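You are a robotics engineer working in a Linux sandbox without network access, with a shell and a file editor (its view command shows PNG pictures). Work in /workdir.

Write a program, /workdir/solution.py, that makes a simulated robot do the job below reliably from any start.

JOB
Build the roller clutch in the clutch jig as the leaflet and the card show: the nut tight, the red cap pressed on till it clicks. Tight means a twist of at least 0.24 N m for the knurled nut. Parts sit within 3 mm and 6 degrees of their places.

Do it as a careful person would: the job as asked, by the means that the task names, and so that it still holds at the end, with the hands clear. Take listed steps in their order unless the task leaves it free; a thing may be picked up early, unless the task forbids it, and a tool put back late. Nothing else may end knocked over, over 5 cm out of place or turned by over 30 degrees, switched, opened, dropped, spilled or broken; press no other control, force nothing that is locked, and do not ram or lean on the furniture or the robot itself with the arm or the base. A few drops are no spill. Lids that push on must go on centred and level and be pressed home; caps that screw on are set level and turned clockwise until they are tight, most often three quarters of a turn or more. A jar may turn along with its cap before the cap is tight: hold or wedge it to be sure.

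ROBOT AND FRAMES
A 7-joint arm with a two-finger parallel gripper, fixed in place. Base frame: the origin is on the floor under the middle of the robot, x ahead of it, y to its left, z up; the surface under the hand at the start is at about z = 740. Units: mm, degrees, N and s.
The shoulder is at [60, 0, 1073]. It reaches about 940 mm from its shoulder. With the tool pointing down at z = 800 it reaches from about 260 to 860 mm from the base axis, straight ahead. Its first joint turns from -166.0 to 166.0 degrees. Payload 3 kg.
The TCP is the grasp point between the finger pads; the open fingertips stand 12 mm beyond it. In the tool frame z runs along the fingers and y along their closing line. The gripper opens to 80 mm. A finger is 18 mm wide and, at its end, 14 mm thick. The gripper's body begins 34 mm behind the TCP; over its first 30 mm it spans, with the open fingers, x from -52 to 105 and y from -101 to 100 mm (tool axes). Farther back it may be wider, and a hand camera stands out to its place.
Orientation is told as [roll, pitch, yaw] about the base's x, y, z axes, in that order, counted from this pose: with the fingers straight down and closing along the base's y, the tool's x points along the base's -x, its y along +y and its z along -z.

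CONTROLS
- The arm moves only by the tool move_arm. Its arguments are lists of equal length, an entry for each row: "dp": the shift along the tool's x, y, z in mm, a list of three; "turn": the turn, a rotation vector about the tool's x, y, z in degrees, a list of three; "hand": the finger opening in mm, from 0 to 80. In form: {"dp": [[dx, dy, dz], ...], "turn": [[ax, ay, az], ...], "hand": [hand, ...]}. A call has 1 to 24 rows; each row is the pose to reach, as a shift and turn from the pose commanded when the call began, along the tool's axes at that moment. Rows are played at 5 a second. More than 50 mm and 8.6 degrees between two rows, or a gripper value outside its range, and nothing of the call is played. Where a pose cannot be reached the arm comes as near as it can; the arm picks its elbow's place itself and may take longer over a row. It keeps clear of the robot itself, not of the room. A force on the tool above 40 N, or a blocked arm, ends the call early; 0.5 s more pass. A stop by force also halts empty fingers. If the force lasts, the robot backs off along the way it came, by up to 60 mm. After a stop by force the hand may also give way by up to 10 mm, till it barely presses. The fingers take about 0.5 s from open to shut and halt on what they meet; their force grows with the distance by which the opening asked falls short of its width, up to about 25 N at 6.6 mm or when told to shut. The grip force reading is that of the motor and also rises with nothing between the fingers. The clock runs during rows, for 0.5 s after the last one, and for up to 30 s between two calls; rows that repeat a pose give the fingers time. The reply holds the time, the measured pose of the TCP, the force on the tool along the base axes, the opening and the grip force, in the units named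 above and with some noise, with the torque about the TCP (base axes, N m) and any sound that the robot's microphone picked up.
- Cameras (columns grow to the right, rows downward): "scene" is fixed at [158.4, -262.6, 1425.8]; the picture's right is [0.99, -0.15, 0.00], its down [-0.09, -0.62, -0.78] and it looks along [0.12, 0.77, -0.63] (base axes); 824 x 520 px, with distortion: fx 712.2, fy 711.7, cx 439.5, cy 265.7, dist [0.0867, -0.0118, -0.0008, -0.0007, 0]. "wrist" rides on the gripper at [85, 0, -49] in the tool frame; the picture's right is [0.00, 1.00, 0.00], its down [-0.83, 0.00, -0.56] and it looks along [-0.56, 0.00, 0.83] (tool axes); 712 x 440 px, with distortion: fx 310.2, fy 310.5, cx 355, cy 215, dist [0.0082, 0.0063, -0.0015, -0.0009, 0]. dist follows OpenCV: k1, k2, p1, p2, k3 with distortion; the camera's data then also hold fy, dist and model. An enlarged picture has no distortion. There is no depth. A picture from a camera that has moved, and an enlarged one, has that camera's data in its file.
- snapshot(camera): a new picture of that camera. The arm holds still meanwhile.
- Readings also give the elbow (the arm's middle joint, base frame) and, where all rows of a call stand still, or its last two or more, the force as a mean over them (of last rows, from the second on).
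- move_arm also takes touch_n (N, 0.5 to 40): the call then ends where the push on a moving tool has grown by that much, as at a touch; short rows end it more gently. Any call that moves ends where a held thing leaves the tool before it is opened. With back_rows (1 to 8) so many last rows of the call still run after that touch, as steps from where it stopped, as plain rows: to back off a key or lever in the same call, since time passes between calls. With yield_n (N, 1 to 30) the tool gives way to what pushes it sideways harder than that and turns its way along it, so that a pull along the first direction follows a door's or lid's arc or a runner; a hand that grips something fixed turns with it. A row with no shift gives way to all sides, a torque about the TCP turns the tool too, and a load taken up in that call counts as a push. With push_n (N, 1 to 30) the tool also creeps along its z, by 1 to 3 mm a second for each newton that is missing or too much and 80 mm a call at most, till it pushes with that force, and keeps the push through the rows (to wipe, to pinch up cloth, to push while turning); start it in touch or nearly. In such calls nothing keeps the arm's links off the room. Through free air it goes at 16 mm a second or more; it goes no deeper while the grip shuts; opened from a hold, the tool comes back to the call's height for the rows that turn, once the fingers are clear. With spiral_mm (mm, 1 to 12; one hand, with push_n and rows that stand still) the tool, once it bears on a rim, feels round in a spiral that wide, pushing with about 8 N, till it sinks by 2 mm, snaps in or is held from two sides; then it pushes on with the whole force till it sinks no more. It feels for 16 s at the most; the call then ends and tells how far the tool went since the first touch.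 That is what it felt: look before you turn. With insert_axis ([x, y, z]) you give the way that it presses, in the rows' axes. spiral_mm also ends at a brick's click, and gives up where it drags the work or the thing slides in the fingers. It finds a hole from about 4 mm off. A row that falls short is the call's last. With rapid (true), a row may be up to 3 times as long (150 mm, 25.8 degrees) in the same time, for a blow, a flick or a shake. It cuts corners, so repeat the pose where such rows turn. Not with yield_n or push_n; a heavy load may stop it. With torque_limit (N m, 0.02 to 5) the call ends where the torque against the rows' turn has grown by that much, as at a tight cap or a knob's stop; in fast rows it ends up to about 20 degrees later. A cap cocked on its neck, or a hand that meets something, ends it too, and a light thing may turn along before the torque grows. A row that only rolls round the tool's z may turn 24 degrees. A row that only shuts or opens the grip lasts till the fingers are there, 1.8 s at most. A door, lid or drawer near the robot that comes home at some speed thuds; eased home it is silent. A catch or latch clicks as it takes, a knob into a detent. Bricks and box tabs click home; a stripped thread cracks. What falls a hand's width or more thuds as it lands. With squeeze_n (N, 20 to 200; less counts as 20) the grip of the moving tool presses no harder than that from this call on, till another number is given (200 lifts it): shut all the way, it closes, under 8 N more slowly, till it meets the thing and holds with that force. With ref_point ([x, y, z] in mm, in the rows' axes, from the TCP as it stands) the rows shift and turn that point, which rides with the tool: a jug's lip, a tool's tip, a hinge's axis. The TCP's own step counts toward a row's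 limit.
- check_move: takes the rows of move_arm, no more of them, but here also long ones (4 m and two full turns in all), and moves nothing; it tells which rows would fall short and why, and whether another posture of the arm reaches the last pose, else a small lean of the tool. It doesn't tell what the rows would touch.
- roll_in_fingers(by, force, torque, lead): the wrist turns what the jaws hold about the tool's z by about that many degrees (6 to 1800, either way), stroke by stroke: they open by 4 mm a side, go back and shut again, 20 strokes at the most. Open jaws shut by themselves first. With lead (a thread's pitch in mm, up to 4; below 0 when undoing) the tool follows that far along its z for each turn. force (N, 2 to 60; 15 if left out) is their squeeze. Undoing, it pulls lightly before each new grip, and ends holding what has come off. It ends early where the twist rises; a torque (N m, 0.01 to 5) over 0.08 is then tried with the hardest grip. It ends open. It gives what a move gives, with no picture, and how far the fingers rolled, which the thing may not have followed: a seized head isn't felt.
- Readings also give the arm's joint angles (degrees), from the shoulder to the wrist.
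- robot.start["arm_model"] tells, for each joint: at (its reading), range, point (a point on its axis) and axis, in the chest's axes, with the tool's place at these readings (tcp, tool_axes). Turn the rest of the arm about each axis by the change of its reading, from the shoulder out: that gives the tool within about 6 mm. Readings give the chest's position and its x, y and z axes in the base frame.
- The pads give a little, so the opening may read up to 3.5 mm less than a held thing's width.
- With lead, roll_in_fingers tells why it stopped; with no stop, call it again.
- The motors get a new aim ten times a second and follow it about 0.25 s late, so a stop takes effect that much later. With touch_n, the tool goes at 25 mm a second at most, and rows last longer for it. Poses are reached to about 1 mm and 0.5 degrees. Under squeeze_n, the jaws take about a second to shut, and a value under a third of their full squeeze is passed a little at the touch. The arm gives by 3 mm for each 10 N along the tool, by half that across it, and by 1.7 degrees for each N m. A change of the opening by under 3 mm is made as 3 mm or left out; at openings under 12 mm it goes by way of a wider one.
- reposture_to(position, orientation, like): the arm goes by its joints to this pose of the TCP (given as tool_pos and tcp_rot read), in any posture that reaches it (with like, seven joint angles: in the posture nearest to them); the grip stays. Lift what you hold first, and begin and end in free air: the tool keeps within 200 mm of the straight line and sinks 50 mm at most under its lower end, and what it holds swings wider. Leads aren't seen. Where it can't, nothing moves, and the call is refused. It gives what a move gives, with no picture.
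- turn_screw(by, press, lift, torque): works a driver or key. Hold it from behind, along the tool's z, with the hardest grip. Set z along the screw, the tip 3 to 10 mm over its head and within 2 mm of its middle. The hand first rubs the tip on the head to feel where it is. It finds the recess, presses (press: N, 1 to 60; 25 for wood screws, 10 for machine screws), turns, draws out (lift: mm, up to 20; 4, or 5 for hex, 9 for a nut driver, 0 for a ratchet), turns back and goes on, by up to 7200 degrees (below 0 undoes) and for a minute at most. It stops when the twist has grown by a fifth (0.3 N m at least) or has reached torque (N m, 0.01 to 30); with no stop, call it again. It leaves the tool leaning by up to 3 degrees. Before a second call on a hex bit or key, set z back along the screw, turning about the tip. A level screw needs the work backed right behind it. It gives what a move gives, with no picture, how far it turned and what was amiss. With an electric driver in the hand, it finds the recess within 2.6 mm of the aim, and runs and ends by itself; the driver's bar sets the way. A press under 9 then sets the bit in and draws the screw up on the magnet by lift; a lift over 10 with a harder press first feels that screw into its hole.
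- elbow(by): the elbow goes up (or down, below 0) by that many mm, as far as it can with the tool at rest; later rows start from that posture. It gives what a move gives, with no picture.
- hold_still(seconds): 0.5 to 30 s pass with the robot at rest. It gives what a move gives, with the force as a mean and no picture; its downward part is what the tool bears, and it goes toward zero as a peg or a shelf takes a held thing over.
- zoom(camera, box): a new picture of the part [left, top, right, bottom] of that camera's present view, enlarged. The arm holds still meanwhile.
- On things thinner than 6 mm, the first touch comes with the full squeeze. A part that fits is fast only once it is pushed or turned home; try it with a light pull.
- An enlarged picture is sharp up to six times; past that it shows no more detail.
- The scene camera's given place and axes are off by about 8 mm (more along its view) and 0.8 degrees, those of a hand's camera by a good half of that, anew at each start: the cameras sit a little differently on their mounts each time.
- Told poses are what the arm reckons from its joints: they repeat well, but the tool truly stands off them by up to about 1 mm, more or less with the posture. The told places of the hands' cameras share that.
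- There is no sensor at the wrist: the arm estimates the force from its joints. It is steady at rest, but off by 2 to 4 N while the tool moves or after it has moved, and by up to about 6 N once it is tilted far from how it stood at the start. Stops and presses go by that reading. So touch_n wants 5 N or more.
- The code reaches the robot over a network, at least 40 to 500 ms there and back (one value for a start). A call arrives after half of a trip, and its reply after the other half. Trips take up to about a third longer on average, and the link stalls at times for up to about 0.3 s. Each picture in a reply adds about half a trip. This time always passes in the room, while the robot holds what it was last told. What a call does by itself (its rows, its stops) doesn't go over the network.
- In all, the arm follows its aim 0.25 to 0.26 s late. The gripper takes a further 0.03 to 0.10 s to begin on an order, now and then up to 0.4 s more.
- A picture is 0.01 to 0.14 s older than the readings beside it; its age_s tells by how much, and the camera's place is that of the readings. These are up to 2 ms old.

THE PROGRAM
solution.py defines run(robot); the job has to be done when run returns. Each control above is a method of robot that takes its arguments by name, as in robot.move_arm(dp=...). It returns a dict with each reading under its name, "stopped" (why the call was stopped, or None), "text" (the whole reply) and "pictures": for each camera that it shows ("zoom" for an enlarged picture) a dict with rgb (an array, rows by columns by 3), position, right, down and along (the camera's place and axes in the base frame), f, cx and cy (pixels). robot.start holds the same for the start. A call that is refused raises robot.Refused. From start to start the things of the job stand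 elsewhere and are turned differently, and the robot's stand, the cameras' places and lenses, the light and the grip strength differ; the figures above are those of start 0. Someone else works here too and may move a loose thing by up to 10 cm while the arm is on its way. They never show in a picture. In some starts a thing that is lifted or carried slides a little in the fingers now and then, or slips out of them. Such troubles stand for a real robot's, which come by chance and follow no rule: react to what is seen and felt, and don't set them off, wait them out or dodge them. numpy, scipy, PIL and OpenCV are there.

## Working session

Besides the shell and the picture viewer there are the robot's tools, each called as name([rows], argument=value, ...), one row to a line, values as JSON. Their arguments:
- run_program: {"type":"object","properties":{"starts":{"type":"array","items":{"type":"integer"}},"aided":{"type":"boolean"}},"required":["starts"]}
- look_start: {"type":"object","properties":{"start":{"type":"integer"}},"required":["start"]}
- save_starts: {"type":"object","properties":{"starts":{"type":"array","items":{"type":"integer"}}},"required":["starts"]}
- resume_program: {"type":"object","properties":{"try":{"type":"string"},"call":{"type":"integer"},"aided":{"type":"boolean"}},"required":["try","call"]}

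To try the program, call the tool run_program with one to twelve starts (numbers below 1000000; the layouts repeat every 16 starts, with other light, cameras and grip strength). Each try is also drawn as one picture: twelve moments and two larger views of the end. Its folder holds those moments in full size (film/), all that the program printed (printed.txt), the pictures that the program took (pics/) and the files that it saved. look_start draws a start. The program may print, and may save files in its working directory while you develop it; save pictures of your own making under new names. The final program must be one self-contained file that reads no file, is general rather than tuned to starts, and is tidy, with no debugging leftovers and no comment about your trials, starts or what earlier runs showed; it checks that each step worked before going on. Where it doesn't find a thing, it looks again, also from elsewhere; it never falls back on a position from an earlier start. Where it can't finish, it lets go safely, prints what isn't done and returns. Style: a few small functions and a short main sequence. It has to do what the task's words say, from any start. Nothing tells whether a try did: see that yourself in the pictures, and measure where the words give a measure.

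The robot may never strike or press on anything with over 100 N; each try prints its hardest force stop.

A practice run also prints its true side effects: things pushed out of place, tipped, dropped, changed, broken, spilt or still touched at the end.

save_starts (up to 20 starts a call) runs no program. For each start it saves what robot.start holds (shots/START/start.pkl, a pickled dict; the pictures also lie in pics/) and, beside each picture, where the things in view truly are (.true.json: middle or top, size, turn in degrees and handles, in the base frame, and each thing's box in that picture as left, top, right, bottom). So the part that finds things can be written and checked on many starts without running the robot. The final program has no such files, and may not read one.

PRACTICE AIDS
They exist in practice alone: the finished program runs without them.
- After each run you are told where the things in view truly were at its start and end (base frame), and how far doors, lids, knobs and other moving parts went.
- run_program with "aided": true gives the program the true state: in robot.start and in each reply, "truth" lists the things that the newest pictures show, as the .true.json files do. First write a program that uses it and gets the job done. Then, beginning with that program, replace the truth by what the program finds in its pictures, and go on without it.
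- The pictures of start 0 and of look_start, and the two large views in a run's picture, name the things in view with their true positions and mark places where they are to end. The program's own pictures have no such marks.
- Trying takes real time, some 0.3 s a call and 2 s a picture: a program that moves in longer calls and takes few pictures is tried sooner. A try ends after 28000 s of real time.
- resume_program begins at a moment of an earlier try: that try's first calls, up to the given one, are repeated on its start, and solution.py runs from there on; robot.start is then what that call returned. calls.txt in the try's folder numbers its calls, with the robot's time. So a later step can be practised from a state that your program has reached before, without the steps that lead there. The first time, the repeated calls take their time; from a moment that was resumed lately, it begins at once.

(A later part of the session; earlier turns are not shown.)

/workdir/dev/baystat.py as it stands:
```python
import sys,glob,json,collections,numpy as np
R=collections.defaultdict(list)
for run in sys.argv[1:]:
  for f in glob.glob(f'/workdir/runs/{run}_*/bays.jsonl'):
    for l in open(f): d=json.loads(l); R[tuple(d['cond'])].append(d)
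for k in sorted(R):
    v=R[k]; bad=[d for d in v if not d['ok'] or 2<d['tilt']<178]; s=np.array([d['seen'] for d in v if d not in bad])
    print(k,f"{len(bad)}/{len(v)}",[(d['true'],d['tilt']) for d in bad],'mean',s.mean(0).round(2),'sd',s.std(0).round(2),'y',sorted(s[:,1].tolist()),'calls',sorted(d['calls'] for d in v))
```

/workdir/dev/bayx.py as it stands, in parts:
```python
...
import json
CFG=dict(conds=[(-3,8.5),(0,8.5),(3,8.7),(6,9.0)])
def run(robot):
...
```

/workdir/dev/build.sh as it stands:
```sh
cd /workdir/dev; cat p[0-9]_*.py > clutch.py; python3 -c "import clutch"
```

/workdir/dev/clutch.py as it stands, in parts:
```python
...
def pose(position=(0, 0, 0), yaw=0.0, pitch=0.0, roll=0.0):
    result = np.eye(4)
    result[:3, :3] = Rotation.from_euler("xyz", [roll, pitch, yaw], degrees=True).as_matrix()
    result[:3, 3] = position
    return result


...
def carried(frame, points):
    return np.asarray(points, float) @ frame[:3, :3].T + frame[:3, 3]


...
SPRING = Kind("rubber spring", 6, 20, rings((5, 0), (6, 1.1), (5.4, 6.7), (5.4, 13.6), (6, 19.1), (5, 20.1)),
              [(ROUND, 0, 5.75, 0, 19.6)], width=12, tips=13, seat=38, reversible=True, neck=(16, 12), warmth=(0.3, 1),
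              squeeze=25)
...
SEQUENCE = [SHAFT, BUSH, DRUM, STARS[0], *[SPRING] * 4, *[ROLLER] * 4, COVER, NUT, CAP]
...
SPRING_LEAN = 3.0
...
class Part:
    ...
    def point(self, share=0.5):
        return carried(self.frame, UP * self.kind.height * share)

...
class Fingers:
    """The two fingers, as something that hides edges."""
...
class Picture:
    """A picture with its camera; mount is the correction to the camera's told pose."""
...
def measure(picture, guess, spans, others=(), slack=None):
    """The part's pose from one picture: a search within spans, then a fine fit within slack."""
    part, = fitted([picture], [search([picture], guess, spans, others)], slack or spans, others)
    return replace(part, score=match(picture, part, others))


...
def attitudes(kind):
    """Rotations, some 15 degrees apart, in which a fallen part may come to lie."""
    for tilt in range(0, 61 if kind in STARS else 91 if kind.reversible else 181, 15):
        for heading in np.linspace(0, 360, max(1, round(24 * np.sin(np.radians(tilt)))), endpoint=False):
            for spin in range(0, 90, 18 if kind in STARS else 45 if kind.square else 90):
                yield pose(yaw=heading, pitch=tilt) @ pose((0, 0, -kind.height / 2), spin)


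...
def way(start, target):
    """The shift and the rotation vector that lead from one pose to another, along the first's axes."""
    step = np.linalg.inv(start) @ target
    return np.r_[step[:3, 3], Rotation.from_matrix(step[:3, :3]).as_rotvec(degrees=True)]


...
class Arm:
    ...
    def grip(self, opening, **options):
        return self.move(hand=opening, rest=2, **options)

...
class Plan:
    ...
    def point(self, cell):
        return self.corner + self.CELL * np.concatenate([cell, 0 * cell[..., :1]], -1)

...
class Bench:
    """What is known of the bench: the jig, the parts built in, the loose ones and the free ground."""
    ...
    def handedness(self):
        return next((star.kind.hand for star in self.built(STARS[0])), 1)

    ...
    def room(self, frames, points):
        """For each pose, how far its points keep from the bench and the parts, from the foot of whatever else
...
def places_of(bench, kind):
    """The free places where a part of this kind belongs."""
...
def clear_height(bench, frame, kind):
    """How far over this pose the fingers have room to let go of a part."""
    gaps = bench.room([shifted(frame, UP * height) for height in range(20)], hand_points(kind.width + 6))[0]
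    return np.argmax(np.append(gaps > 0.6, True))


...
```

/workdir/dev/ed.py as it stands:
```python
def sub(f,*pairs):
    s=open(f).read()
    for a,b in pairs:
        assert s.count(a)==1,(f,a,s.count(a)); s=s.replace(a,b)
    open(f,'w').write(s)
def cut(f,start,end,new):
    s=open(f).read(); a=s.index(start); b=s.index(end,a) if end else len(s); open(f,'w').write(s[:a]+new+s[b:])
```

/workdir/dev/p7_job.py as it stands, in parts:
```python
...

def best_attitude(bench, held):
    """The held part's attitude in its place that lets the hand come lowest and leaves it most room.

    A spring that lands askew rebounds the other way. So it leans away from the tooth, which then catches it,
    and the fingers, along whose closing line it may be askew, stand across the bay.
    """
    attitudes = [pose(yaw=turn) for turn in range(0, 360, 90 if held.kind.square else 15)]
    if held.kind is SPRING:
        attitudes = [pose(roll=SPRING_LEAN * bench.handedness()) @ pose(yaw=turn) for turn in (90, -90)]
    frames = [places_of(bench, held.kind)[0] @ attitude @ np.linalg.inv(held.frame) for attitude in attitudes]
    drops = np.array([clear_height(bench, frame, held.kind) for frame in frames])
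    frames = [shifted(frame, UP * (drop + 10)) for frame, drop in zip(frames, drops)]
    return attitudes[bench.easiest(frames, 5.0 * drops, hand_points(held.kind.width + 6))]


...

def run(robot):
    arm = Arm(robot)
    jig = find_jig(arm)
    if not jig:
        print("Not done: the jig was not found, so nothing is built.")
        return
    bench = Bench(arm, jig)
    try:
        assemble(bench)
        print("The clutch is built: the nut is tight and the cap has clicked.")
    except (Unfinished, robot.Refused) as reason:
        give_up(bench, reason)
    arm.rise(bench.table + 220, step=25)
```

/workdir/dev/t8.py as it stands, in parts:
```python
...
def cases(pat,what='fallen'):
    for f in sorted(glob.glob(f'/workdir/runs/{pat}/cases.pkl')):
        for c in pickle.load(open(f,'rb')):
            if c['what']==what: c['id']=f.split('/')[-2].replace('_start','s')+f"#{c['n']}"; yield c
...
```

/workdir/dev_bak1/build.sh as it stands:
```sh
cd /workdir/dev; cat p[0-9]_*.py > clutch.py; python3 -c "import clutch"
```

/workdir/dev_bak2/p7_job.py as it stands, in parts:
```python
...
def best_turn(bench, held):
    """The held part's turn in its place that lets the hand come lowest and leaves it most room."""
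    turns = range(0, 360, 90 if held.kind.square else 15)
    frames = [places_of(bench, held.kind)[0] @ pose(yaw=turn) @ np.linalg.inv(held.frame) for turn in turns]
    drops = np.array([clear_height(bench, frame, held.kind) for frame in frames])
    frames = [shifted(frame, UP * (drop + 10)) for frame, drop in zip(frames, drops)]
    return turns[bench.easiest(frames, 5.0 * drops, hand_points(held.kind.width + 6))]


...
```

run_program(starts=[74,58,71,68,75,66,70,77], aided=true)

```text
start 74: the program crashed; ended at 198 s after 128 calls; force stops 0; side effects: clutch spring is still touched; picture: runs/037_start74/film.png
truly, at the start (base frame, mm): clutch shaft middle [234.0, 563.0, 780.0], turned 50.0 degrees; bronze bush middle [87.0, 471.0, 744.0], turned -4.0 degrees; clutch drum middle [238.0, 768.0, 755.0], turned 31.0 degrees; cam star middle [97.0, 583.0, 750.0], turned -146.0 degrees; rubber spring middle [503.0, 567.0, 750.0], turned 156.0 degrees; steel roller middle [493.0, 402.0, 750.0], turned -93.0 degrees; rubber spring middle [452.0, 520.0, 750.0], turned -127.0 degrees; steel roller middle [403.0, 479.0, 750.0], turned -159.0 degrees; rubber spring middle [146.0, 526.0, 750.0], turned -15.0 degrees; steel roller middle [283.0, 371.0, 750.0], turned 45.0 degrees; rubber spring middle [531.0, 330.0, 750.0], turned 169.0 degrees; steel roller middle [429.0, 419.0, 750.0], turned 127.0 degrees; clutch cover middle [220.0, 414.0, 746.0], turned -93.0 degrees; knurled nut middle [450.0, 305.0, 745.0], turned -19.0 degrees; thread cap middle [570.0, 450.0, 747.0], turned -29.0 degrees; clutch leaflet middle [549.0, 706.0, 873.0], turned -47.0 degrees
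truly, at the end (base frame, mm): clutch shaft middle [337.0, 514.0, 790.0], turned 45.0 degrees; clutch drum middle [337.0, 515.0, 788.0], turned -44.0 degrees; cam star middle [337.0, 514.0, 789.0], turned 135.0 degrees; rubber spring middle [503.0, 567.0, 750.0], turned 156.0 degrees; steel roller middle [493.0, 402.0, 750.0], turned -93.0 degrees; rubber spring middle [452.0, 520.0, 750.0], turned -127.0 degrees; steel roller middle [403.0, 479.0, 750.0], turned -159.0 degrees; rubber spring middle [146.0, 526.0, 750.0], turned -15.0 degrees; steel roller middle [283.0, 371.0, 750.0], turned 45.0 degrees; rubber spring middle [414.0, 249.0, 1136.0], turned -176.0 degrees; steel roller middle [429.0, 419.0, 750.0], turned 127.0 degrees; clutch cover middle [220.0, 414.0, 746.0], turned -93.0 degrees; knurled nut middle [450.0, 305.0, 745.0], turned -19.0 degrees; thread cap middle [570.0, 450.0, 747.0], turned -29.0 degrees
Traceback (most recent call last):
  File "/workdir/dev/bayx.py", line 12, in run
    seated,near=C.bring(b,part)
                ~~~~~~~^^^^^^^^
  File "/workdir/dev/clutch.py", line 1263, in bring
    if part.standing and (seated := set_in(bench)):
                                    ~~~~~~^^^^^^^
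  File "/workdir/dev/clutch.py", line 1220, in set_in
    attitude, place = best_attitude(bench, held), places_of(bench, kind)[0]
                      ~~~~~~~~~~~~~^^^^^^^^^^^^^
  File "/workdir/dev/watch.py", line 8, in g
    r=f(*a,**k); after(r,*a,**k); return r
  File "/workdir/dev/clutch.py", line 1190, in best_attitude
    return attitudes[bench.easiest(frames, 5.0 * drops, hand_points(held.kind.width + 6))]
                     ~~~~~~~~~~~~~^^^^^^^^^^^^^^^^^^^^^^^^^^^^^^^^^^^^^^^^^^^^^^^^^^^^^^^
  File "/workdir/dev/watch.py", line 8, in g
    r=f(*a,**k); after(r,*a,**k); return r
  File "/workdir/dev/clutch.py", line 1002, in easiest
    raise OutOfReach("a place is out of reach")
clutch.OutOfReach: a place is out of reach

start 58: the program crashed; ended at 370 s after 198 calls; force stops 0; side effects: clutch spring is still touched; picture: runs/037_start58/film.png
truly, at the start (base frame, mm): clutch shaft middle [234.0, 563.0, 780.0], turned 50.0 degrees; bronze bush middle [87.0, 471.0, 744.0], turned -4.0 degrees; clutch drum middle [238.0, 768.0, 755.0], turned 31.0 degrees; cam star middle [97.0, 583.0, 750.0], turned -146.0 degrees; rubber spring middle [503.0, 567.0, 750.0], turned 156.0 degrees; steel roller middle [493.0, 402.0, 750.0], turned -93.0 degrees; rubber spring middle [452.0, 520.0, 750.0], turned -127.0 degrees; steel roller middle [403.0, 479.0, 750.0], turned -159.0 degrees; rubber spring middle [146.0, 526.0, 750.0], turned -15.0 degrees; steel roller middle [283.0, 371.0, 750.0], turned 45.0 degrees; rubber spring middle [531.0, 330.0, 750.0], turned 169.0 degrees; steel roller middle [429.0, 419.0, 750.0], turned 127.0 degrees; clutch cover middle [220.0, 414.0, 746.0], turned -93.0 degrees; knurled nut middle [450.0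, 305.0, 745.0], turned -19.0 degrees; thread cap middle [570.0, 450.0, 747.0], turned -29.0 degrees
truly, at the end (base frame, mm): clutch shaft middle [338.0, 514.0, 790.0], turned 45.0 degrees; clutch drum middle [337.0, 514.0, 788.0], turned -45.0 degrees; cam star middle [338.0, 514.0, 789.0], turned 135.0 degrees; rubber spring middle [503.0, 567.0, 750.0], turned 156.0 degrees; steel roller middle [493.0, 402.0, 750.0], turned -93.0 degrees; rubber spring middle [452.0, 520.0, 750.0], turned -127.0 degrees; steel roller middle [403.0, 479.0, 750.0], turned -159.0 degrees; rubber spring middle [146.0, 526.0, 750.0], turned -15.0 degrees; steel roller middle [283.0, 371.0, 750.0], turned 45.0 degrees; rubber spring middle [416.0, 249.0, 1135.0], turned -176.0 degrees; steel roller middle [429.0, 419.0, 750.0], turned 127.0 degrees; clutch cover middle [220.0, 414.0, 746.0], turned -93.0 degrees; knurled nut middle [450.0, 305.0, 745.0], turned -19.0 degrees; thread cap middle [570.0, 450.0, 747.0], turned -29.0 degrees
Traceback (most recent call last):
  File "/workdir/dev/bayx.py", line 12, in run
    seated,near=C.bring(b,part)
                ~~~~~~~^^^^^^^^
  File "/workdir/dev/clutch.py", line 1263, in bring
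    if part.standing and (seated := set_in(bench)):
                                    ~~~~~~^^^^^^^
  File "/workdir/dev/clutch.py", line 1220, in set_in
    attitude, place = best_attitude(bench, held), places_of(bench, kind)[0]
                      ~~~~~~~~~~~~~^^^^^^^^^^^^^
  File "/workdir/dev/watch.py", line 8, in g
    r=f(*a,**k); after(r,*a,**k); return r
  File "/workdir/dev/clutch.py", line 1190, in best_attitude
    return attitudes[bench.easiest(frames, 5.0 * drops, hand_points(held.kind.width + 6))]
                     ~~~~~~~~~~~~~^^^^^^^^^^^^^^^^^^^^^^^^^^^^^^^^^^^^^^^^^^^^^^^^^^^^^^^
  File "/workdir/dev/watch.py", line 8, in g
    r=f(*a,**k); after(r,*a,**k); return r
  File "/workdir/dev/clutch.py", line 1002, in easiest
    raise OutOfReach("a place is out of reach")
clutch.OutOfReach: a place is out of reach

start 71: the program crashed; ended at 184 s after 125 calls; force stops 0; side effects: clutch spring is still touched; picture: runs/037_start71/film.png
truly, at the start (base frame, mm): clutch shaft middle [389.0, 314.0, 780.0], turned -45.0 degrees; bronze bush middle [409.0, 153.0, 744.0], turned 8.0 degrees; clutch drum middle [640.0, 298.0, 755.0], turned -79.0 degrees; cam star middle [511.0, 392.0, 750.0], turned 0.0 degrees; rubber spring middle [604.0, -149.0, 750.0], turned -53.0 degrees; steel roller middle [545.0, -114.0, 750.0], turned 93.0 degrees; rubber spring middle [545.0, 293.0, 750.0], turned -148.0 degrees; steel roller middle [672.0, -161.0, 750.0], turned -38.0 degrees; rubber spring middle [671.0, 10.0, 750.0], turned -137.0 degrees; steel roller middle [473.0, 163.0, 750.0], turned -177.0 degrees; rubber spring middle [635.0, -83.0, 750.0], turned -153.0 degrees; steel roller middle [616.0, 32.0, 750.0], turned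 93.0 degrees; clutch cover middle [467.0, -57.0, 746.0], turned 22.0 degrees; knurled nut middle [677.0, 121.0, 745.0], turned -176.0 degrees; thread cap middle [631.0, 119.0, 747.0], turned -1.0 degrees; grey plug middle [369.0, 588.0, 747.0], turned -90.0 degrees
truly, at the end (base frame, mm): clutch shaft middle [552.0, 125.0, 790.0], turned -90.0 degrees; clutch drum middle [552.0, 126.0, 788.0], turned -95.0 degrees; cam star middle [551.0, 126.0, 789.0], turned 0.0 degrees; rubber spring middle [479.0, -114.0, 1137.0], turned -23.0 degrees; steel roller middle [545.0, -114.0, 750.0], turned 93.0 degrees; rubber spring middle [545.0, 293.0, 750.0], turned -148.0 degrees; steel roller middle [672.0, -161.0, 750.0], turned -38.0 degrees; rubber spring middle [671.0, 10.0, 750.0], turned -137.0 degrees; steel roller middle [473.0, 163.0, 750.0], turned -177.0 degrees; rubber spring middle [635.0, -83.0, 750.0], turned -153.0 degrees; steel roller middle [616.0, 32.0, 750.0], turned 93.0 degrees; clutch cover middle [467.0, -57.0, 746.0], turned 22.0 degrees; knurled nut middle [677.0, 121.0, 745.0], turned -176.0 degrees; thread cap middle [631.0, 119.0, 747.0], turned -1.0 degrees
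Traceback (most recent call last):
  File "/workdir/dev/bayx.py", line 12, in run
    seated,near=C.bring(b,part)
                ~~~~~~~^^^^^^^^
  File "/workdir/dev/clutch.py", line 1263, in bring
    if part.standing and (seated := set_in(bench)):
                                    ~~~~~~^^^^^^^
  File "/workdir/dev/clutch.py", line 1220, in set_in
    attitude, place = best_attitude(bench, held), places_of(bench, kind)[0]
                      ~~~~~~~~~~~~~^^^^^^^^^^^^^
  File "/workdir/dev/watch.py", line 8, in g
    r=f(*a,**k); after(r,*a,**k); return r
  File "/workdir/dev/clutch.py", line 1190, in best_attitude
    return attitudes[bench.easiest(frames, 5.0 * drops, hand_points(held.kind.width + 6))]
                     ~~~~~~~~~~~~~^^^^^^^^^^^^^^^^^^^^^^^^^^^^^^^^^^^^^^^^^^^^^^^^^^^^^^^
  File "/workdir/dev/watch.py", line 8, in g
    r=f(*a,**k); after(r,*a,**k); return r
  File "/workdir/dev/clutch.py", line 1002, in easiest
    raise OutOfReach("a place is out of reach")
clutch.OutOfReach: a place is out of reach

start 68: the program crashed; ended at 335 s after 184 calls; force stops 0; side effects: clutch spring is still touched; picture: runs/037_start68/film.png
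truly, at the start (base frame, mm): clutch shaft middle [697.0, -43.0, 780.0], turned -44.0 degrees; bronze bush middle [526.0, 226.0, 744.0], turned 53.0 degrees; clutch drum middle [523.0, 418.0, 755.0], turned -8.0 degrees; cam star middle [370.0, 395.0, 750.0], turned -150.0 degrees; rubber spring middle [665.0, -164.0, 750.0], turned 109.0 degrees; steel roller middle [656.0, 113.0, 750.0], turned 167.0 degrees; rubber spring middle [458.0, 95.0, 750.0], turned 134.0 degrees; steel roller middle [364.0, -85.0, 750.0], turned 135.0 degrees; rubber spring middle [741.0, 115.0, 750.0], turned 14.0 degrees; steel roller middle [666.0, 279.0, 750.0], turned 46.0 degrees; rubber spring middle [653.0, 39.0, 750.0], turned -67.0 degrees; steel roller middle [532.0, -122.0, 750.0], turned 55.0 degrees; clutch cover middle [453.0, 5.0, 746.0], turned -85.0 degrees; knurled nut middle [473.0, 314.0, 745.0], turned -106.0 degrees; thread cap middle [543.0, 319.0, 747.0], turned -65.0 degrees
truly, at the end (base frame, mm): clutch shaft middle [552.0, 125.0, 790.0], turned -90.0 degrees; clutch drum middle [553.0, 126.0, 788.0], turned -37.0 degrees; cam star middle [552.0, 126.0, 789.0], turned 180.0 degrees; rubber spring middle [479.0, -114.0, 1138.0], turned 153.0 degrees; steel roller middle [656.0, 113.0, 750.0], turned 167.0 degrees; rubber spring middle [458.0, 95.0, 750.0], turned 134.0 degrees; steel roller middle [364.0, -85.0, 750.0], turned 135.0 degrees; rubber spring middle [741.0, 115.0, 750.0], turned 14.0 degrees; steel roller middle [666.0, 279.0, 750.0], turned 46.0 degrees; rubber spring middle [653.0, 39.0, 750.0], turned -67.0 degrees; steel roller middle [532.0, -122.0, 750.0], turned 55.0 degrees; clutch cover middle [453.0, 5.0, 746.0], turned -85.0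 degrees; knurled nut middle [473.0, 314.0, 745.0], turned -106.0 degrees; thread cap middle [543.0, 319.0, 747.0], turned -65.0 degrees
event: the clutch shaft slipped out of the fingers
event: the cam star slipped out of the fingers
Traceback (most recent call last):
  File "/workdir/dev/bayx.py", line 12, in run
    seated,near=C.bring(b,part)
                ~~~~~~~^^^^^^^^
  File "/workdir/dev/clutch.py", line 1263, in bring
    if part.standing and (seated := set_in(bench)):
                                    ~~~~~~^^^^^^^
  File "/workdir/dev/clutch.py", line 1220, in set_in
    attitude, place = best_attitude(bench, held), places_of(bench, kind)[0]
                      ~~~~~~~~~~~~~^^^^^^^^^^^^^
  File "/workdir/dev/watch.py", line 8, in g
    r=f(*a,**k); after(r,*a,**k); return r
  File "/workdir/dev/clutch.py", line 1190, in best_attitude
    return attitudes[bench.easiest(frames, 5.0 * drops, hand_points(held.kind.width + 6))]
                     ~~~~~~~~~~~~~^^^^^^^^^^^^^^^^^^^^^^^^^^^^^^^^^^^^^^^^^^^^^^^^^^^^^^^
  File "/workdir/dev/watch.py", line 8, in g
    r=f(*a,**k); after(r,*a,**k); return r
  File "/workdir/dev/clutch.py", line 1002, in easiest
    raise OutOfReach("a place is out of reach")
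clutch.OutOfReach: a place is out of reach

start 75: the program crashed; ended at 233 s after 154 calls; force stops 0; side effects: clutch spring is still touched; picture: runs/037_start75/film.png
truly, at the start (base frame, mm): clutch shaft middle [328.0, 695.0, 780.0], turned 13.0 degrees; bronze bush middle [50.0, 710.0, 744.0], turned 72.0 degrees; clutch drum middle [169.0, 780.0, 755.0], turned 32.0 degrees; cam star middle [191.0, 378.0, 750.0], turned 133.0 degrees; rubber spring middle [95.0, 540.0, 750.0], turned -22.0 degrees; steel roller middle [395.0, 582.0, 750.0], turned -120.0 degrees; rubber spring middle [432.0, 445.0, 750.0], turned 38.0 degrees; steel roller middle [399.0, 509.0, 750.0], turned 133.0 degrees; rubber spring middle [311.0, 636.0, 750.0], turned -143.0 degrees; steel roller middle [381.0, 622.0, 750.0], turned 169.0 degrees; rubber spring middle [442.0, 331.0, 750.0], turned 120.0 degrees; steel roller middle [504.0, 508.0, 750.0], turned -134.0 degrees; clutch cover middle [183.0, 600.0, 746.0], turned -66.0 degrees; knurled nut middle [161.0, 467.0, 745.0], turned 134.0 degrees; thread cap middle [533.0, 406.0, 747.0], turned -135.0 degrees
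truly, at the end (base frame, mm): clutch shaft middle [302.0, 549.0, 790.0], turned 45.0 degrees; clutch drum middle [302.0, 550.0, 788.0], turned -28.0 degrees; cam star middle [302.0, 549.0, 789.0], turned 135.0 degrees; rubber spring middle [95.0, 540.0, 750.0], turned -22.0 degrees; steel roller middle [395.0, 582.0, 750.0], turned -120.0 degrees; rubber spring middle [432.0, 445.0, 750.0], turned 38.0 degrees; steel roller middle [399.0, 509.0, 750.0], turned 133.0 degrees; rubber spring middle [311.0, 636.0, 750.0], turned -143.0 degrees; steel roller middle [381.0, 622.0, 750.0], turned 169.0 degrees; rubber spring middle [389.0, 285.0, 1137.0], turned 117.0 degrees; steel roller middle [504.0, 508.0, 750.0], turned -134.0 degrees; clutch cover middle [183.0, 600.0, 746.0], turned -66.0 degrees; knurled nut middle [161.0, 467.0, 745.0], turned 134.0 degrees; thread cap middle [533.0, 406.0, 747.0], turned -135.0 degrees
Traceback (most recent call last):
  File "/workdir/dev/bayx.py", line 12, in run
    seated,near=C.bring(b,part)
                ~~~~~~~^^^^^^^^
  File "/workdir/dev/clutch.py", line 1263, in bring
    if part.standing and (seated := set_in(bench)):
                                    ~~~~~~^^^^^^^
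  File "/workdir/dev/clutch.py", line 1220, in set_in
    attitude, place = best_attitude(bench, held), places_of(bench, kind)[0]
                      ~~~~~~~~~~~~~^^^^^^^^^^^^^
  File "/workdir/dev/watch.py", line 8, in g
    r=f(*a,**k); after(r,*a,**k); return r
  File "/workdir/dev/clutch.py", line 1190, in best_attitude
    return attitudes[bench.easiest(frames, 5.0 * drops, hand_points(held.kind.width + 6))]
                     ~~~~~~~~~~~~~^^^^^^^^^^^^^^^^^^^^^^^^^^^^^^^^^^^^^^^^^^^^^^^^^^^^^^^
  File "/workdir/dev/watch.py", line 8, in g
    r=f(*a,**k); after(r,*a,**k); return r
  File "/workdir/dev/clutch.py", line 1002, in easiest
    raise OutOfReach("a place is out of reach")
clutch.OutOfReach: a place is out of reach

start 66: the program crashed; ended at 165 s after 126 calls; force stops 0; side effects: clutch spring is still touched; picture: runs/037_start66/film.png
truly, at the start (base frame, mm): clutch shaft middle [644.0, -71.0, 780.0], turned 18.0 degrees; bronze bush middle [579.0, -310.0, 744.0], turned 37.0 degrees; clutch drum middle [519.0, -174.0, 755.0], turned 79.0 degrees; cam star middle [327.0, -238.0, 750.0], turned -141.0 degrees; rubber spring middle [378.0, -115.0, 750.0], turned 49.0 degrees; steel roller middle [363.0, -399.0, 750.0], turned -160.0 degrees; rubber spring middle [396.0, -156.0, 750.0], turned -32.0 degrees; steel roller middle [376.0, -296.0, 750.0], turned 97.0 degrees; rubber spring middle [213.0, -369.0, 750.0], turned 37.0 degrees; steel roller middle [510.0, -389.0, 750.0], turned 15.0 degrees; rubber spring middle [192.0, -344.0, 750.0], turned 19.0 degrees; steel roller middle [251.0, -443.0, 750.0], turned 50.0 degrees; clutch cover middle [399.0, -537.0, 746.0], turned 141.0 degrees; knurled nut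 middle [160.0, -377.0, 745.0], turned 130.0 degrees; thread cap middle [423.0, -87.0, 747.0], turned -63.0 degrees; grey plug middle [641.0, 120.0, 747.0], turned -135.0 degrees
truly, at the end (base frame, mm): clutch shaft middle [444.0, -337.0, 790.0], turned -45.0 degrees; clutch drum middle [445.0, -336.0, 788.0], turned 63.0 degrees; cam star middle [444.0, -337.0, 789.0], turned -135.0 degrees; rubber spring middle [378.0, -115.0, 750.0], turned 49.0 degrees; steel roller middle [363.0, -399.0, 750.0], turned -160.0 degrees; rubber spring middle [396.0, -156.0, 750.0], turned -32.0 degrees; steel roller middle [376.0, -296.0, 750.0], turned 97.0 degrees; rubber spring middle [213.0, -369.0, 750.0], turned 37.0 degrees; steel roller middle [510.0, -389.0, 750.0], turned 15.0 degrees; rubber spring middle [216.0, -406.0, 1137.0], turned 16.0 degrees; steel roller middle [251.0, -443.0, 750.0], turned 50.0 degrees; clutch cover middle [399.0, -537.0, 746.0], turned 141.0 degrees; knurled nut middle [160.0, -377.0, 745.0], turned 130.0 degrees; thread cap middle [423.0, -87.0, 747.0], turned -63.0 degrees
Traceback (most recent call last):
  File "/workdir/dev/bayx.py", line 12, in run
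    seated,near=C.bring(b,part)
                ~~~~~~~^^^^^^^^
  File "/workdir/dev/clutch.py", line 1263, in bring
    if part.standing and (seated := set_in(bench)):
                                    ~~~~~~^^^^^^^
  File "/workdir/dev/clutch.py", line 1220, in set_in
    attitude, place = best_attitude(bench, held), places_of(bench, kind)[0]
                      ~~~~~~~~~~~~~^^^^^^^^^^^^^
  File "/workdir/dev/watch.py", line 8, in g
    r=f(*a,**k); after(r,*a,**k); return r
  File "/workdir/dev/clutch.py", line 1190, in best_attitude
    return attitudes[bench.easiest(frames, 5.0 * drops, hand_points(held.kind.width + 6))]
                     ~~~~~~~~~~~~~^^^^^^^^^^^^^^^^^^^^^^^^^^^^^^^^^^^^^^^^^^^^^^^^^^^^^^^
  File "/workdir/dev/watch.py", line 8, in g
    r=f(*a,**k); after(r,*a,**k); return r
  File "/workdir/dev/clutch.py", line 1002, in easiest
    raise OutOfReach("a place is out of reach")
clutch.OutOfReach: a place is out of reach

start 70: the program crashed; ended at 179 s after 134 calls; force stops 0; side effects: clutch spring is still touched; picture: runs/037_start70/film.png
truly, at the start (base frame, mm): clutch shaft middle [296.0, 435.0, 780.0], turned 129.0 degrees; bronze bush middle [420.0, 319.0, 744.0], turned -119.0 degrees; clutch drum middle [279.0, 806.0, 755.0], turned -72.0 degrees; cam star middle [119.0, 727.0, 750.0], turned 169.0 degrees; rubber spring middle [583.0, 466.0, 750.0], turned -43.0 degrees; steel roller middle [422.0, 420.0, 750.0], turned -68.0 degrees; rubber spring middle [505.0, 313.0, 750.0], turned -127.0 degrees; steel roller middle [622.0, 606.0, 750.0], turned -47.0 degrees; rubber spring middle [553.0, 547.0, 750.0], turned 104.0 degrees; steel roller middle [470.0, 413.0, 750.0], turned 141.0 degrees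; rubber spring middle [632.0, 459.0, 750.0], turned -4.0 degrees; steel roller middle [543.0, 453.0, 750.0], turned -71.0 degrees; clutch cover middle [419.0, 742.0, 746.0], turned 126.0 degrees; knurled nut middle [367.0, 578.0, 745.0], turned -171.0 degrees; thread cap middle [540.0, 391.0, 747.0], turned -76.0 degrees
truly, at the end (base frame, mm): clutch shaft middle [444.0, 549.0, 790.0], turned 135.0 degrees; clutch drum middle [444.0, 550.0, 788.0], turned 138.0 degrees; cam star middle [444.0, 549.0, 789.0], turned 135.0 degrees; rubber spring middle [583.0, 466.0, 750.0], turned -43.0 degrees; steel roller middle [422.0, 420.0, 750.0], turned -68.0 degrees; rubber spring middle [415.0, 249.0, 1135.0], turned -119.0 degrees; steel roller middle [622.0, 606.0, 750.0], turned -47.0 degrees; rubber spring middle [553.0, 547.0, 750.0], turned 104.0 degrees; steel roller middle [470.0, 413.0, 750.0], turned 141.0 degrees; rubber spring middle [632.0, 459.0, 750.0], turned -4.0 degrees; steel roller middle [543.0, 453.0, 750.0], turned -71.0 degrees; clutch cover middle [419.0, 742.0, 746.0], turned 126.0 degrees; knurled nut middle [367.0, 578.0, 745.0], turned -171.0 degrees; thread cap middle [540.0, 391.0, 747.0], turned -76.0 degrees
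Traceback (most recent call last):
  File "/workdir/dev/bayx.py", line 12, in run
    seated,near=C.bring(b,part)
                ~~~~~~~^^^^^^^^
  File "/workdir/dev/clutch.py", line 1263, in bring
    if part.standing and (seated := set_in(bench)):
                                    ~~~~~~^^^^^^^
  File "/workdir/dev/clutch.py", line 1220, in set_in
    attitude, place = best_attitude(bench, held), places_of(bench, kind)[0]
                      ~~~~~~~~~~~~~^^^^^^^^^^^^^
  File "/workdir/dev/watch.py", line 8, in g
    r=f(*a,**k); after(r,*a,**k); return r
  File "/workdir/dev/clutch.py", line 1190, in best_attitude
    return attitudes[bench.easiest(frames, 5.0 * drops, hand_points(held.kind.width + 6))]
                     ~~~~~~~~~~~~~^^^^^^^^^^^^^^^^^^^^^^^^^^^^^^^^^^^^^^^^^^^^^^^^^^^^^^^
  File "/workdir/dev/watch.py", line 8, in g
    r=f(*a,**k); after(r,*a,**k); return r
  File "/workdir/dev/clutch.py", line 1002, in easiest
    raise OutOfReach("a place is out of reach")
clutch.OutOfReach: a place is out of reach

start 77: the program crashed; ended at 210 s after 131 calls; force stops 0; side effects: clutch spring is still touched; picture: runs/037_start77/film.png
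truly, at the start (base frame, mm): clutch shaft middle [345.0, 543.0, 780.0], turned -56.0 degrees; bronze bush middle [6.0, 590.0, 744.0], turned 52.0 degrees; clutch drum middle [115.0, 688.0, 755.0], turned -91.0 degrees; cam star middle [225.0, 807.0, 750.0], turned -37.0 degrees; rubber spring middle [107.0, 485.0, 750.0], turned -123.0 degrees; steel roller middle [462.0, 591.0, 750.0], turned -96.0 degrees; rubber spring middle [86.0, 561.0, 750.0], turned -19.0 degrees; steel roller middle [143.0, 557.0, 750.0], turned -178.0 degrees; rubber spring middle [445.0, 538.0, 750.0], turned 60.0 degrees; steel roller middle [291.0, 651.0, 750.0], turned -72.0 degrees; rubber spring middle [498.0, 463.0, 750.0], turned 89.0 degrees; steel roller middle [244.0, 666.0, 750.0], turned 156.0 degrees; clutch cover middle [361.0, 332.0, 746.0], turned 12.0 degrees; knurled nut middle [533.0, 581.0, 745.0], turned 60.0 degrees; thread cap middle [189.0, 441.0, 747.0], turned 48.0 degrees
truly, at the end (base frame, mm): clutch shaft middle [267.0, 585.0, 790.0], turned -45.0 degrees; clutch drum middle [266.0, 585.0, 788.0], turned -105.0 degrees; cam star middle [267.0, 586.0, 789.0], turned -135.0 degrees; rubber spring middle [107.0, 485.0, 750.0], turned -123.0 degrees; steel roller middle [462.0, 591.0, 750.0], turned -96.0 degrees; rubber spring middle [86.0, 561.0, 750.0], turned -19.0 degrees; steel roller middle [143.0, 557.0, 750.0], turned -178.0 degrees; rubber spring middle [445.0, 538.0, 750.0], turned 60.0 degrees; steel roller middle [291.0, 651.0, 750.0], turned -72.0 degrees; rubber spring middle [358.0, 316.0, 1136.0], turned 94.0 degrees; steel roller middle [244.0, 666.0, 750.0], turned 156.0 degrees; clutch cover middle [361.0, 332.0, 746.0], turned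 12.0 degrees; knurled nut middle [533.0, 581.0, 745.0], turned 60.0 degrees; thread cap middle [189.0, 441.0, 747.0], turned 48.0 degrees
Traceback (most recent call last):
  File "/workdir/dev/bayx.py", line 12, in run
    seated,near=C.bring(b,part)
                ~~~~~~~^^^^^^^^
  File "/workdir/dev/clutch.py", line 1263, in bring
    if part.standing and (seated := set_in(bench)):
                                    ~~~~~~^^^^^^^
  File "/workdir/dev/clutch.py", line 1220, in set_in
    attitude, place = best_attitude(bench, held), places_of(bench, kind)[0]
                      ~~~~~~~~~~~~~^^^^^^^^^^^^^
  File "/workdir/dev/watch.py", line 8, in g
    r=f(*a,**k); after(r,*a,**k); return r
  File "/workdir/dev/clutch.py", line 1190, in best_attitude
    return attitudes[bench.easiest(frames, 5.0 * drops, hand_points(held.kind.width + 6))]
                     ~~~~~~~~~~~~~^^^^^^^^^^^^^^^^^^^^^^^^^^^^^^^^^^^^^^^^^^^^^^^^^^^^^^^
  File "/workdir/dev/watch.py", line 8, in g
    r=f(*a,**k); after(r,*a,**k); return r
  File "/workdir/dev/clutch.py", line 1002, in easiest
    raise OutOfReach("a place is out of reach")
clutch.OutOfReach: a place is out of reach
```

```bash
cd /workdir; python3 dev/baystat.py 037
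```

```text
(no output)
```

```bash
cd /workdir
cat > dev/t14.py <<'E'
import sys,glob,pickle,numpy as np,cv2
sys.path.insert(0,'/workdir/dev')
import clutch as C
from mech import overlay
K=[C.JIG,*C.KINDS]
class A: camera=C.pose((85,0,-49))
jig=C.Part(C.JIG,C.pose((400,0,740),0)); b=C.Bench(A(),jig); b.elbow_room=np.full((700,700),500.)
b.stack+=[C.Part(k,jig.frame@C.pose((0,0,k.seat))) for k in C.SEQUENCE[:4]]
held=C.pose((0,0,25),0,0,0)@np.diag([-1.,1,-1,1])
for lean in (0,2,4): print(lean,[(t,int(C.clear_height(b,C.places_of(b,C.SPRING)[0]@C.pose(roll=lean)@C.pose(yaw=t)@np.linalg.inv(held),C.SPRING))) for t in range(-90,91,15)])
def load(c):
    s=dict(c['pic']); s['rgb']=cv2.imdecode(s.pop('png'),1); return C.Picture(s,c['mount'],C.Fingers(c['frame'],c['opening']))
rows=[]
for f in sorted(glob.glob('/workdir/runs/03[45]_*/cases.pkl')):
    for c in pickle.load(open(f,'rb')):
        if c['what']=='hand' and K[c['held'][0]] is C.SPRING:
            pic=load(c); part=C.Part(C.SPRING,c['frame']@c['held'][1])
            seen=C.measure(pic,part,(0,0,7,0,0,0),slack=(0.3,1,2,5,1,0))
            T=min([t for t in c['truth'] if t['name']=='rubber spring'],key=lambda t:np.linalg.norm(t['centre']-part.point()))
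            w=C.way(part.frame,seen.frame); grip=C.carried(np.linalg.inv(c['frame']),C.carried(seen.frame,(0,0,16.5)))
            rows.append((min(T['tilt'],180-T['tilt']),seen.tilt,w[3],w[4],w[1],grip[1],seen.score,part.tilt))
rows=np.array(rows); np.set_printoptions(precision=1,suppress=True,linewidth=200)
for t in np.unique(rows[:,0]):
    r=rows[rows[:,0]==t]; print(t,len(r),'roll',np.sort(r[:,2]))
print('sd',rows.std(0).round(2),'mean',rows.mean(0).round(2), 'err',(rows[:,1]-rows[:,0]).std())
E
python3 dev/t14.py
```

```text
0 [(-90, 20), (-75, 20), (-60, 20), (-45, 20), (-30, 13), (-15, 13), (0, 13), (15, 13), (30, 13), (45, 13), (60, 13), (75, 13), (90, 20)]
2 [(-90, 20), (-75, 20), (-60, 20), (-45, 20), (-30, 13), (-15, 13), (0, 14), (15, 14), (30, 14), (45, 14), (60, 13), (75, 20), (90, 20)]
4 [(-90, 20), (-75, 20), (-60, 20), (-45, 20), (-30, 13), (-15, 12), (0, 14), (15, 14), (30, 14), (45, 14), (60, 14), (75, 20), (90, 20)]
0.0 37 roll [-0.9 -0.9 -0.8 -0.5 -0.5 -0.5 -0.5 -0.4 -0.4 -0.4 -0.4 -0.3 -0.3 -0.2 -0.2 -0.2 -0.2 -0.1 -0.1 -0.1 -0.1 -0.1 -0.  -0.  -0.   0.   0.1  0.1  0.1  0.1  0.1  0.2  0.2  0.2  0.3  0.4  0.5]
1.0 34 roll [-1.2 -1.1 -1.1 -1.1 -1.  -1.  -0.9 -0.9 -0.8 -0.8 -0.7 -0.7 -0.7 -0.7 -0.7 -0.4 -0.4 -0.4 -0.4 -0.3 -0.3 -0.1  0.2  0.2  0.3  0.3  0.3  0.4  0.4  0.4  0.5  0.5  1.   1.7]
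2.0 15 roll [-2.1 -1.5 -1.5 -1.4 -1.1 -1.  -1.  -0.3 -0.1  0.5  0.6  1.1  1.2  1.2  1.3]
3.0 6 roll [-2.2 -2.  -1.7 -1.5 -1.1  0.8]
4.0 1 roll [-0.3]
sd [0.9 0.5 0.7 0.2 0.3 0.2 0.1 0.1] mean [ 0.9  0.7 -0.3  0.1  0.1  0.1  0.5  0.1] err 0.7611525053258618
```

```bash
cd /workdir/dev; cat > /tmp/e4.py <<'E'
import sys; sys.path.insert(0,'/workdir/dev')
from ed import sub, cut
cut('p7_job.py','def best_attitude(','    frames = [places_of(bench, held.kind)[0] @ attitude','''def best_attitude(bench, held):
    """The held part's attitude in its place that lets the hand come lowest and leaves it most room.

    A spring that lands askew rebounds the other way, so it leans away from the tooth, which then catches it.
    """
    lean = pose(roll=SPRING_LEAN * bench.handedness() * (held.kind is SPRING))
    turns = [lean @ pose(yaw=turn) for turn in range(0, 360, 90 if held.kind.square else 15)]
''')
sub('p7_job.py',("@ attitude @ np.linalg.inv(held.frame) for attitude in attitudes]","@ turn @ np.linalg.inv(held.frame) for turn in turns]"),("return attitudes[bench","return turns[bench"))
sub('bayx.py',("def run(robot):\n","def run(robot):\n    try: go(robot)\n    except Exception: log(traceback.format_exc()); print(traceback.format_exc()[-100:])\ndef go(robot):\n"),("[(-3,8.5),(0,8.5),(3,8.7),(6,9.0)]","[(-4,8.0),(2,8.7),(4,8.9),(7,9.1)]"))
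E
python3 /tmp/e4.py; sh build.sh; python3 -c "import clutch"
```

```text
(no output)
```

run_program(starts=[74], aided=true)

```text
start 74: the program ran to its end; ended at 294 s after 194 calls; force stops 0; side effects: none; picture: runs/038_start74/film.png
truly, at the start (base frame, mm): clutch shaft middle [234.0, 563.0, 780.0], turned 50.0 degrees; bronze bush middle [87.0, 471.0, 744.0], turned -4.0 degrees; clutch drum middle [238.0, 768.0, 755.0], turned 31.0 degrees; cam star middle [97.0, 583.0, 750.0], turned -146.0 degrees; rubber spring middle [503.0, 567.0, 750.0], turned 156.0 degrees; steel roller middle [493.0, 402.0, 750.0], turned -93.0 degrees; rubber spring middle [452.0, 520.0, 750.0], turned -127.0 degrees; steel roller middle [403.0, 479.0, 750.0], turned -159.0 degrees; rubber spring middle [146.0, 526.0, 750.0], turned -15.0 degrees; steel roller middle [283.0, 371.0, 750.0], turned 45.0 degrees; rubber spring middle [531.0, 330.0, 750.0], turned 169.0 degrees; steel roller middle [429.0, 419.0, 750.0], turned 127.0 degrees; clutch cover middle [220.0, 414.0, 746.0], turned -93.0 degrees; knurled nut middle [450.0, 305.0, 745.0], turned -19.0 degrees; thread cap middle [570.0, 450.0, 747.0], turned -29.0 degrees; clutch leaflet middle [549.0, 706.0, 873.0], turned -47.0 degrees
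truly, at the end (base frame, mm): clutch shaft middle [337.0, 515.0, 790.0], turned 45.0 degrees; clutch drum middle [337.0, 515.0, 788.0], turned -43.0 degrees; cam star middle [337.0, 515.0, 789.0], turned 135.0 degrees; rubber spring middle [324.0, 489.0, 788.0], turned -41.0 degrees; steel roller middle [493.0, 402.0, 750.0], turned -93.0 degrees; rubber spring middle [362.0, 502.0, 788.0], turned -155.0 degrees; steel roller middle [403.0, 479.0, 750.0], turned -159.0 degrees; rubber spring middle [312.0, 528.0, 788.0], turned 30.0 degrees; steel roller middle [283.0, 371.0, 750.0], turned 45.0 degrees; rubber spring middle [350.0, 542.0, 788.0], turned -178.0 degrees; steel roller middle [429.0, 419.0, 750.0], turned 127.0 degrees; clutch cover middle [220.0, 414.0, 746.0], turned -93.0 degrees; knurled nut middle [450.0, 305.0, 745.0], turned -19.0 degrees; thread cap middle [570.0, 450.0, 747.0], turned -29.0 degrees; clutch leaflet middle [549.0, 706.0, 873.0], turned -47.0 degrees
```

```bash
cd /workdir; cat runs/038_*/bays.jsonl; grep RELEASE runs/038_*/log.txt | tr '\n' ' '
```

```text
{"cond": [7, 9.1], "ok": true, "seen": [28.4, 9.8], "true": [27.9, 9.6], "tilt": 0, "calls": 18}
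{"cond": [2, 8.7], "ok": true, "seen": [27.6, 8.2], "true": [26.8, 8.4], "tilt": 0, "calls": 17}
{"cond": [4, 8.9], "ok": true, "seen": [27.5, 9.1], "true": [27.9, 8.9], "tilt": 0, "calls": 21}
{"cond": [-4, 8.0], "ok": true, "seen": [26.6, 8.1], "true": [27.0, 8.1], "tilt": 0, "calls": 18}
RELEASE 90 RELEASE 0 RELEASE 15 RELEASE 0 RELEASE -15 RELEASE -15 RELEASE -15 RELEASE 60 
```

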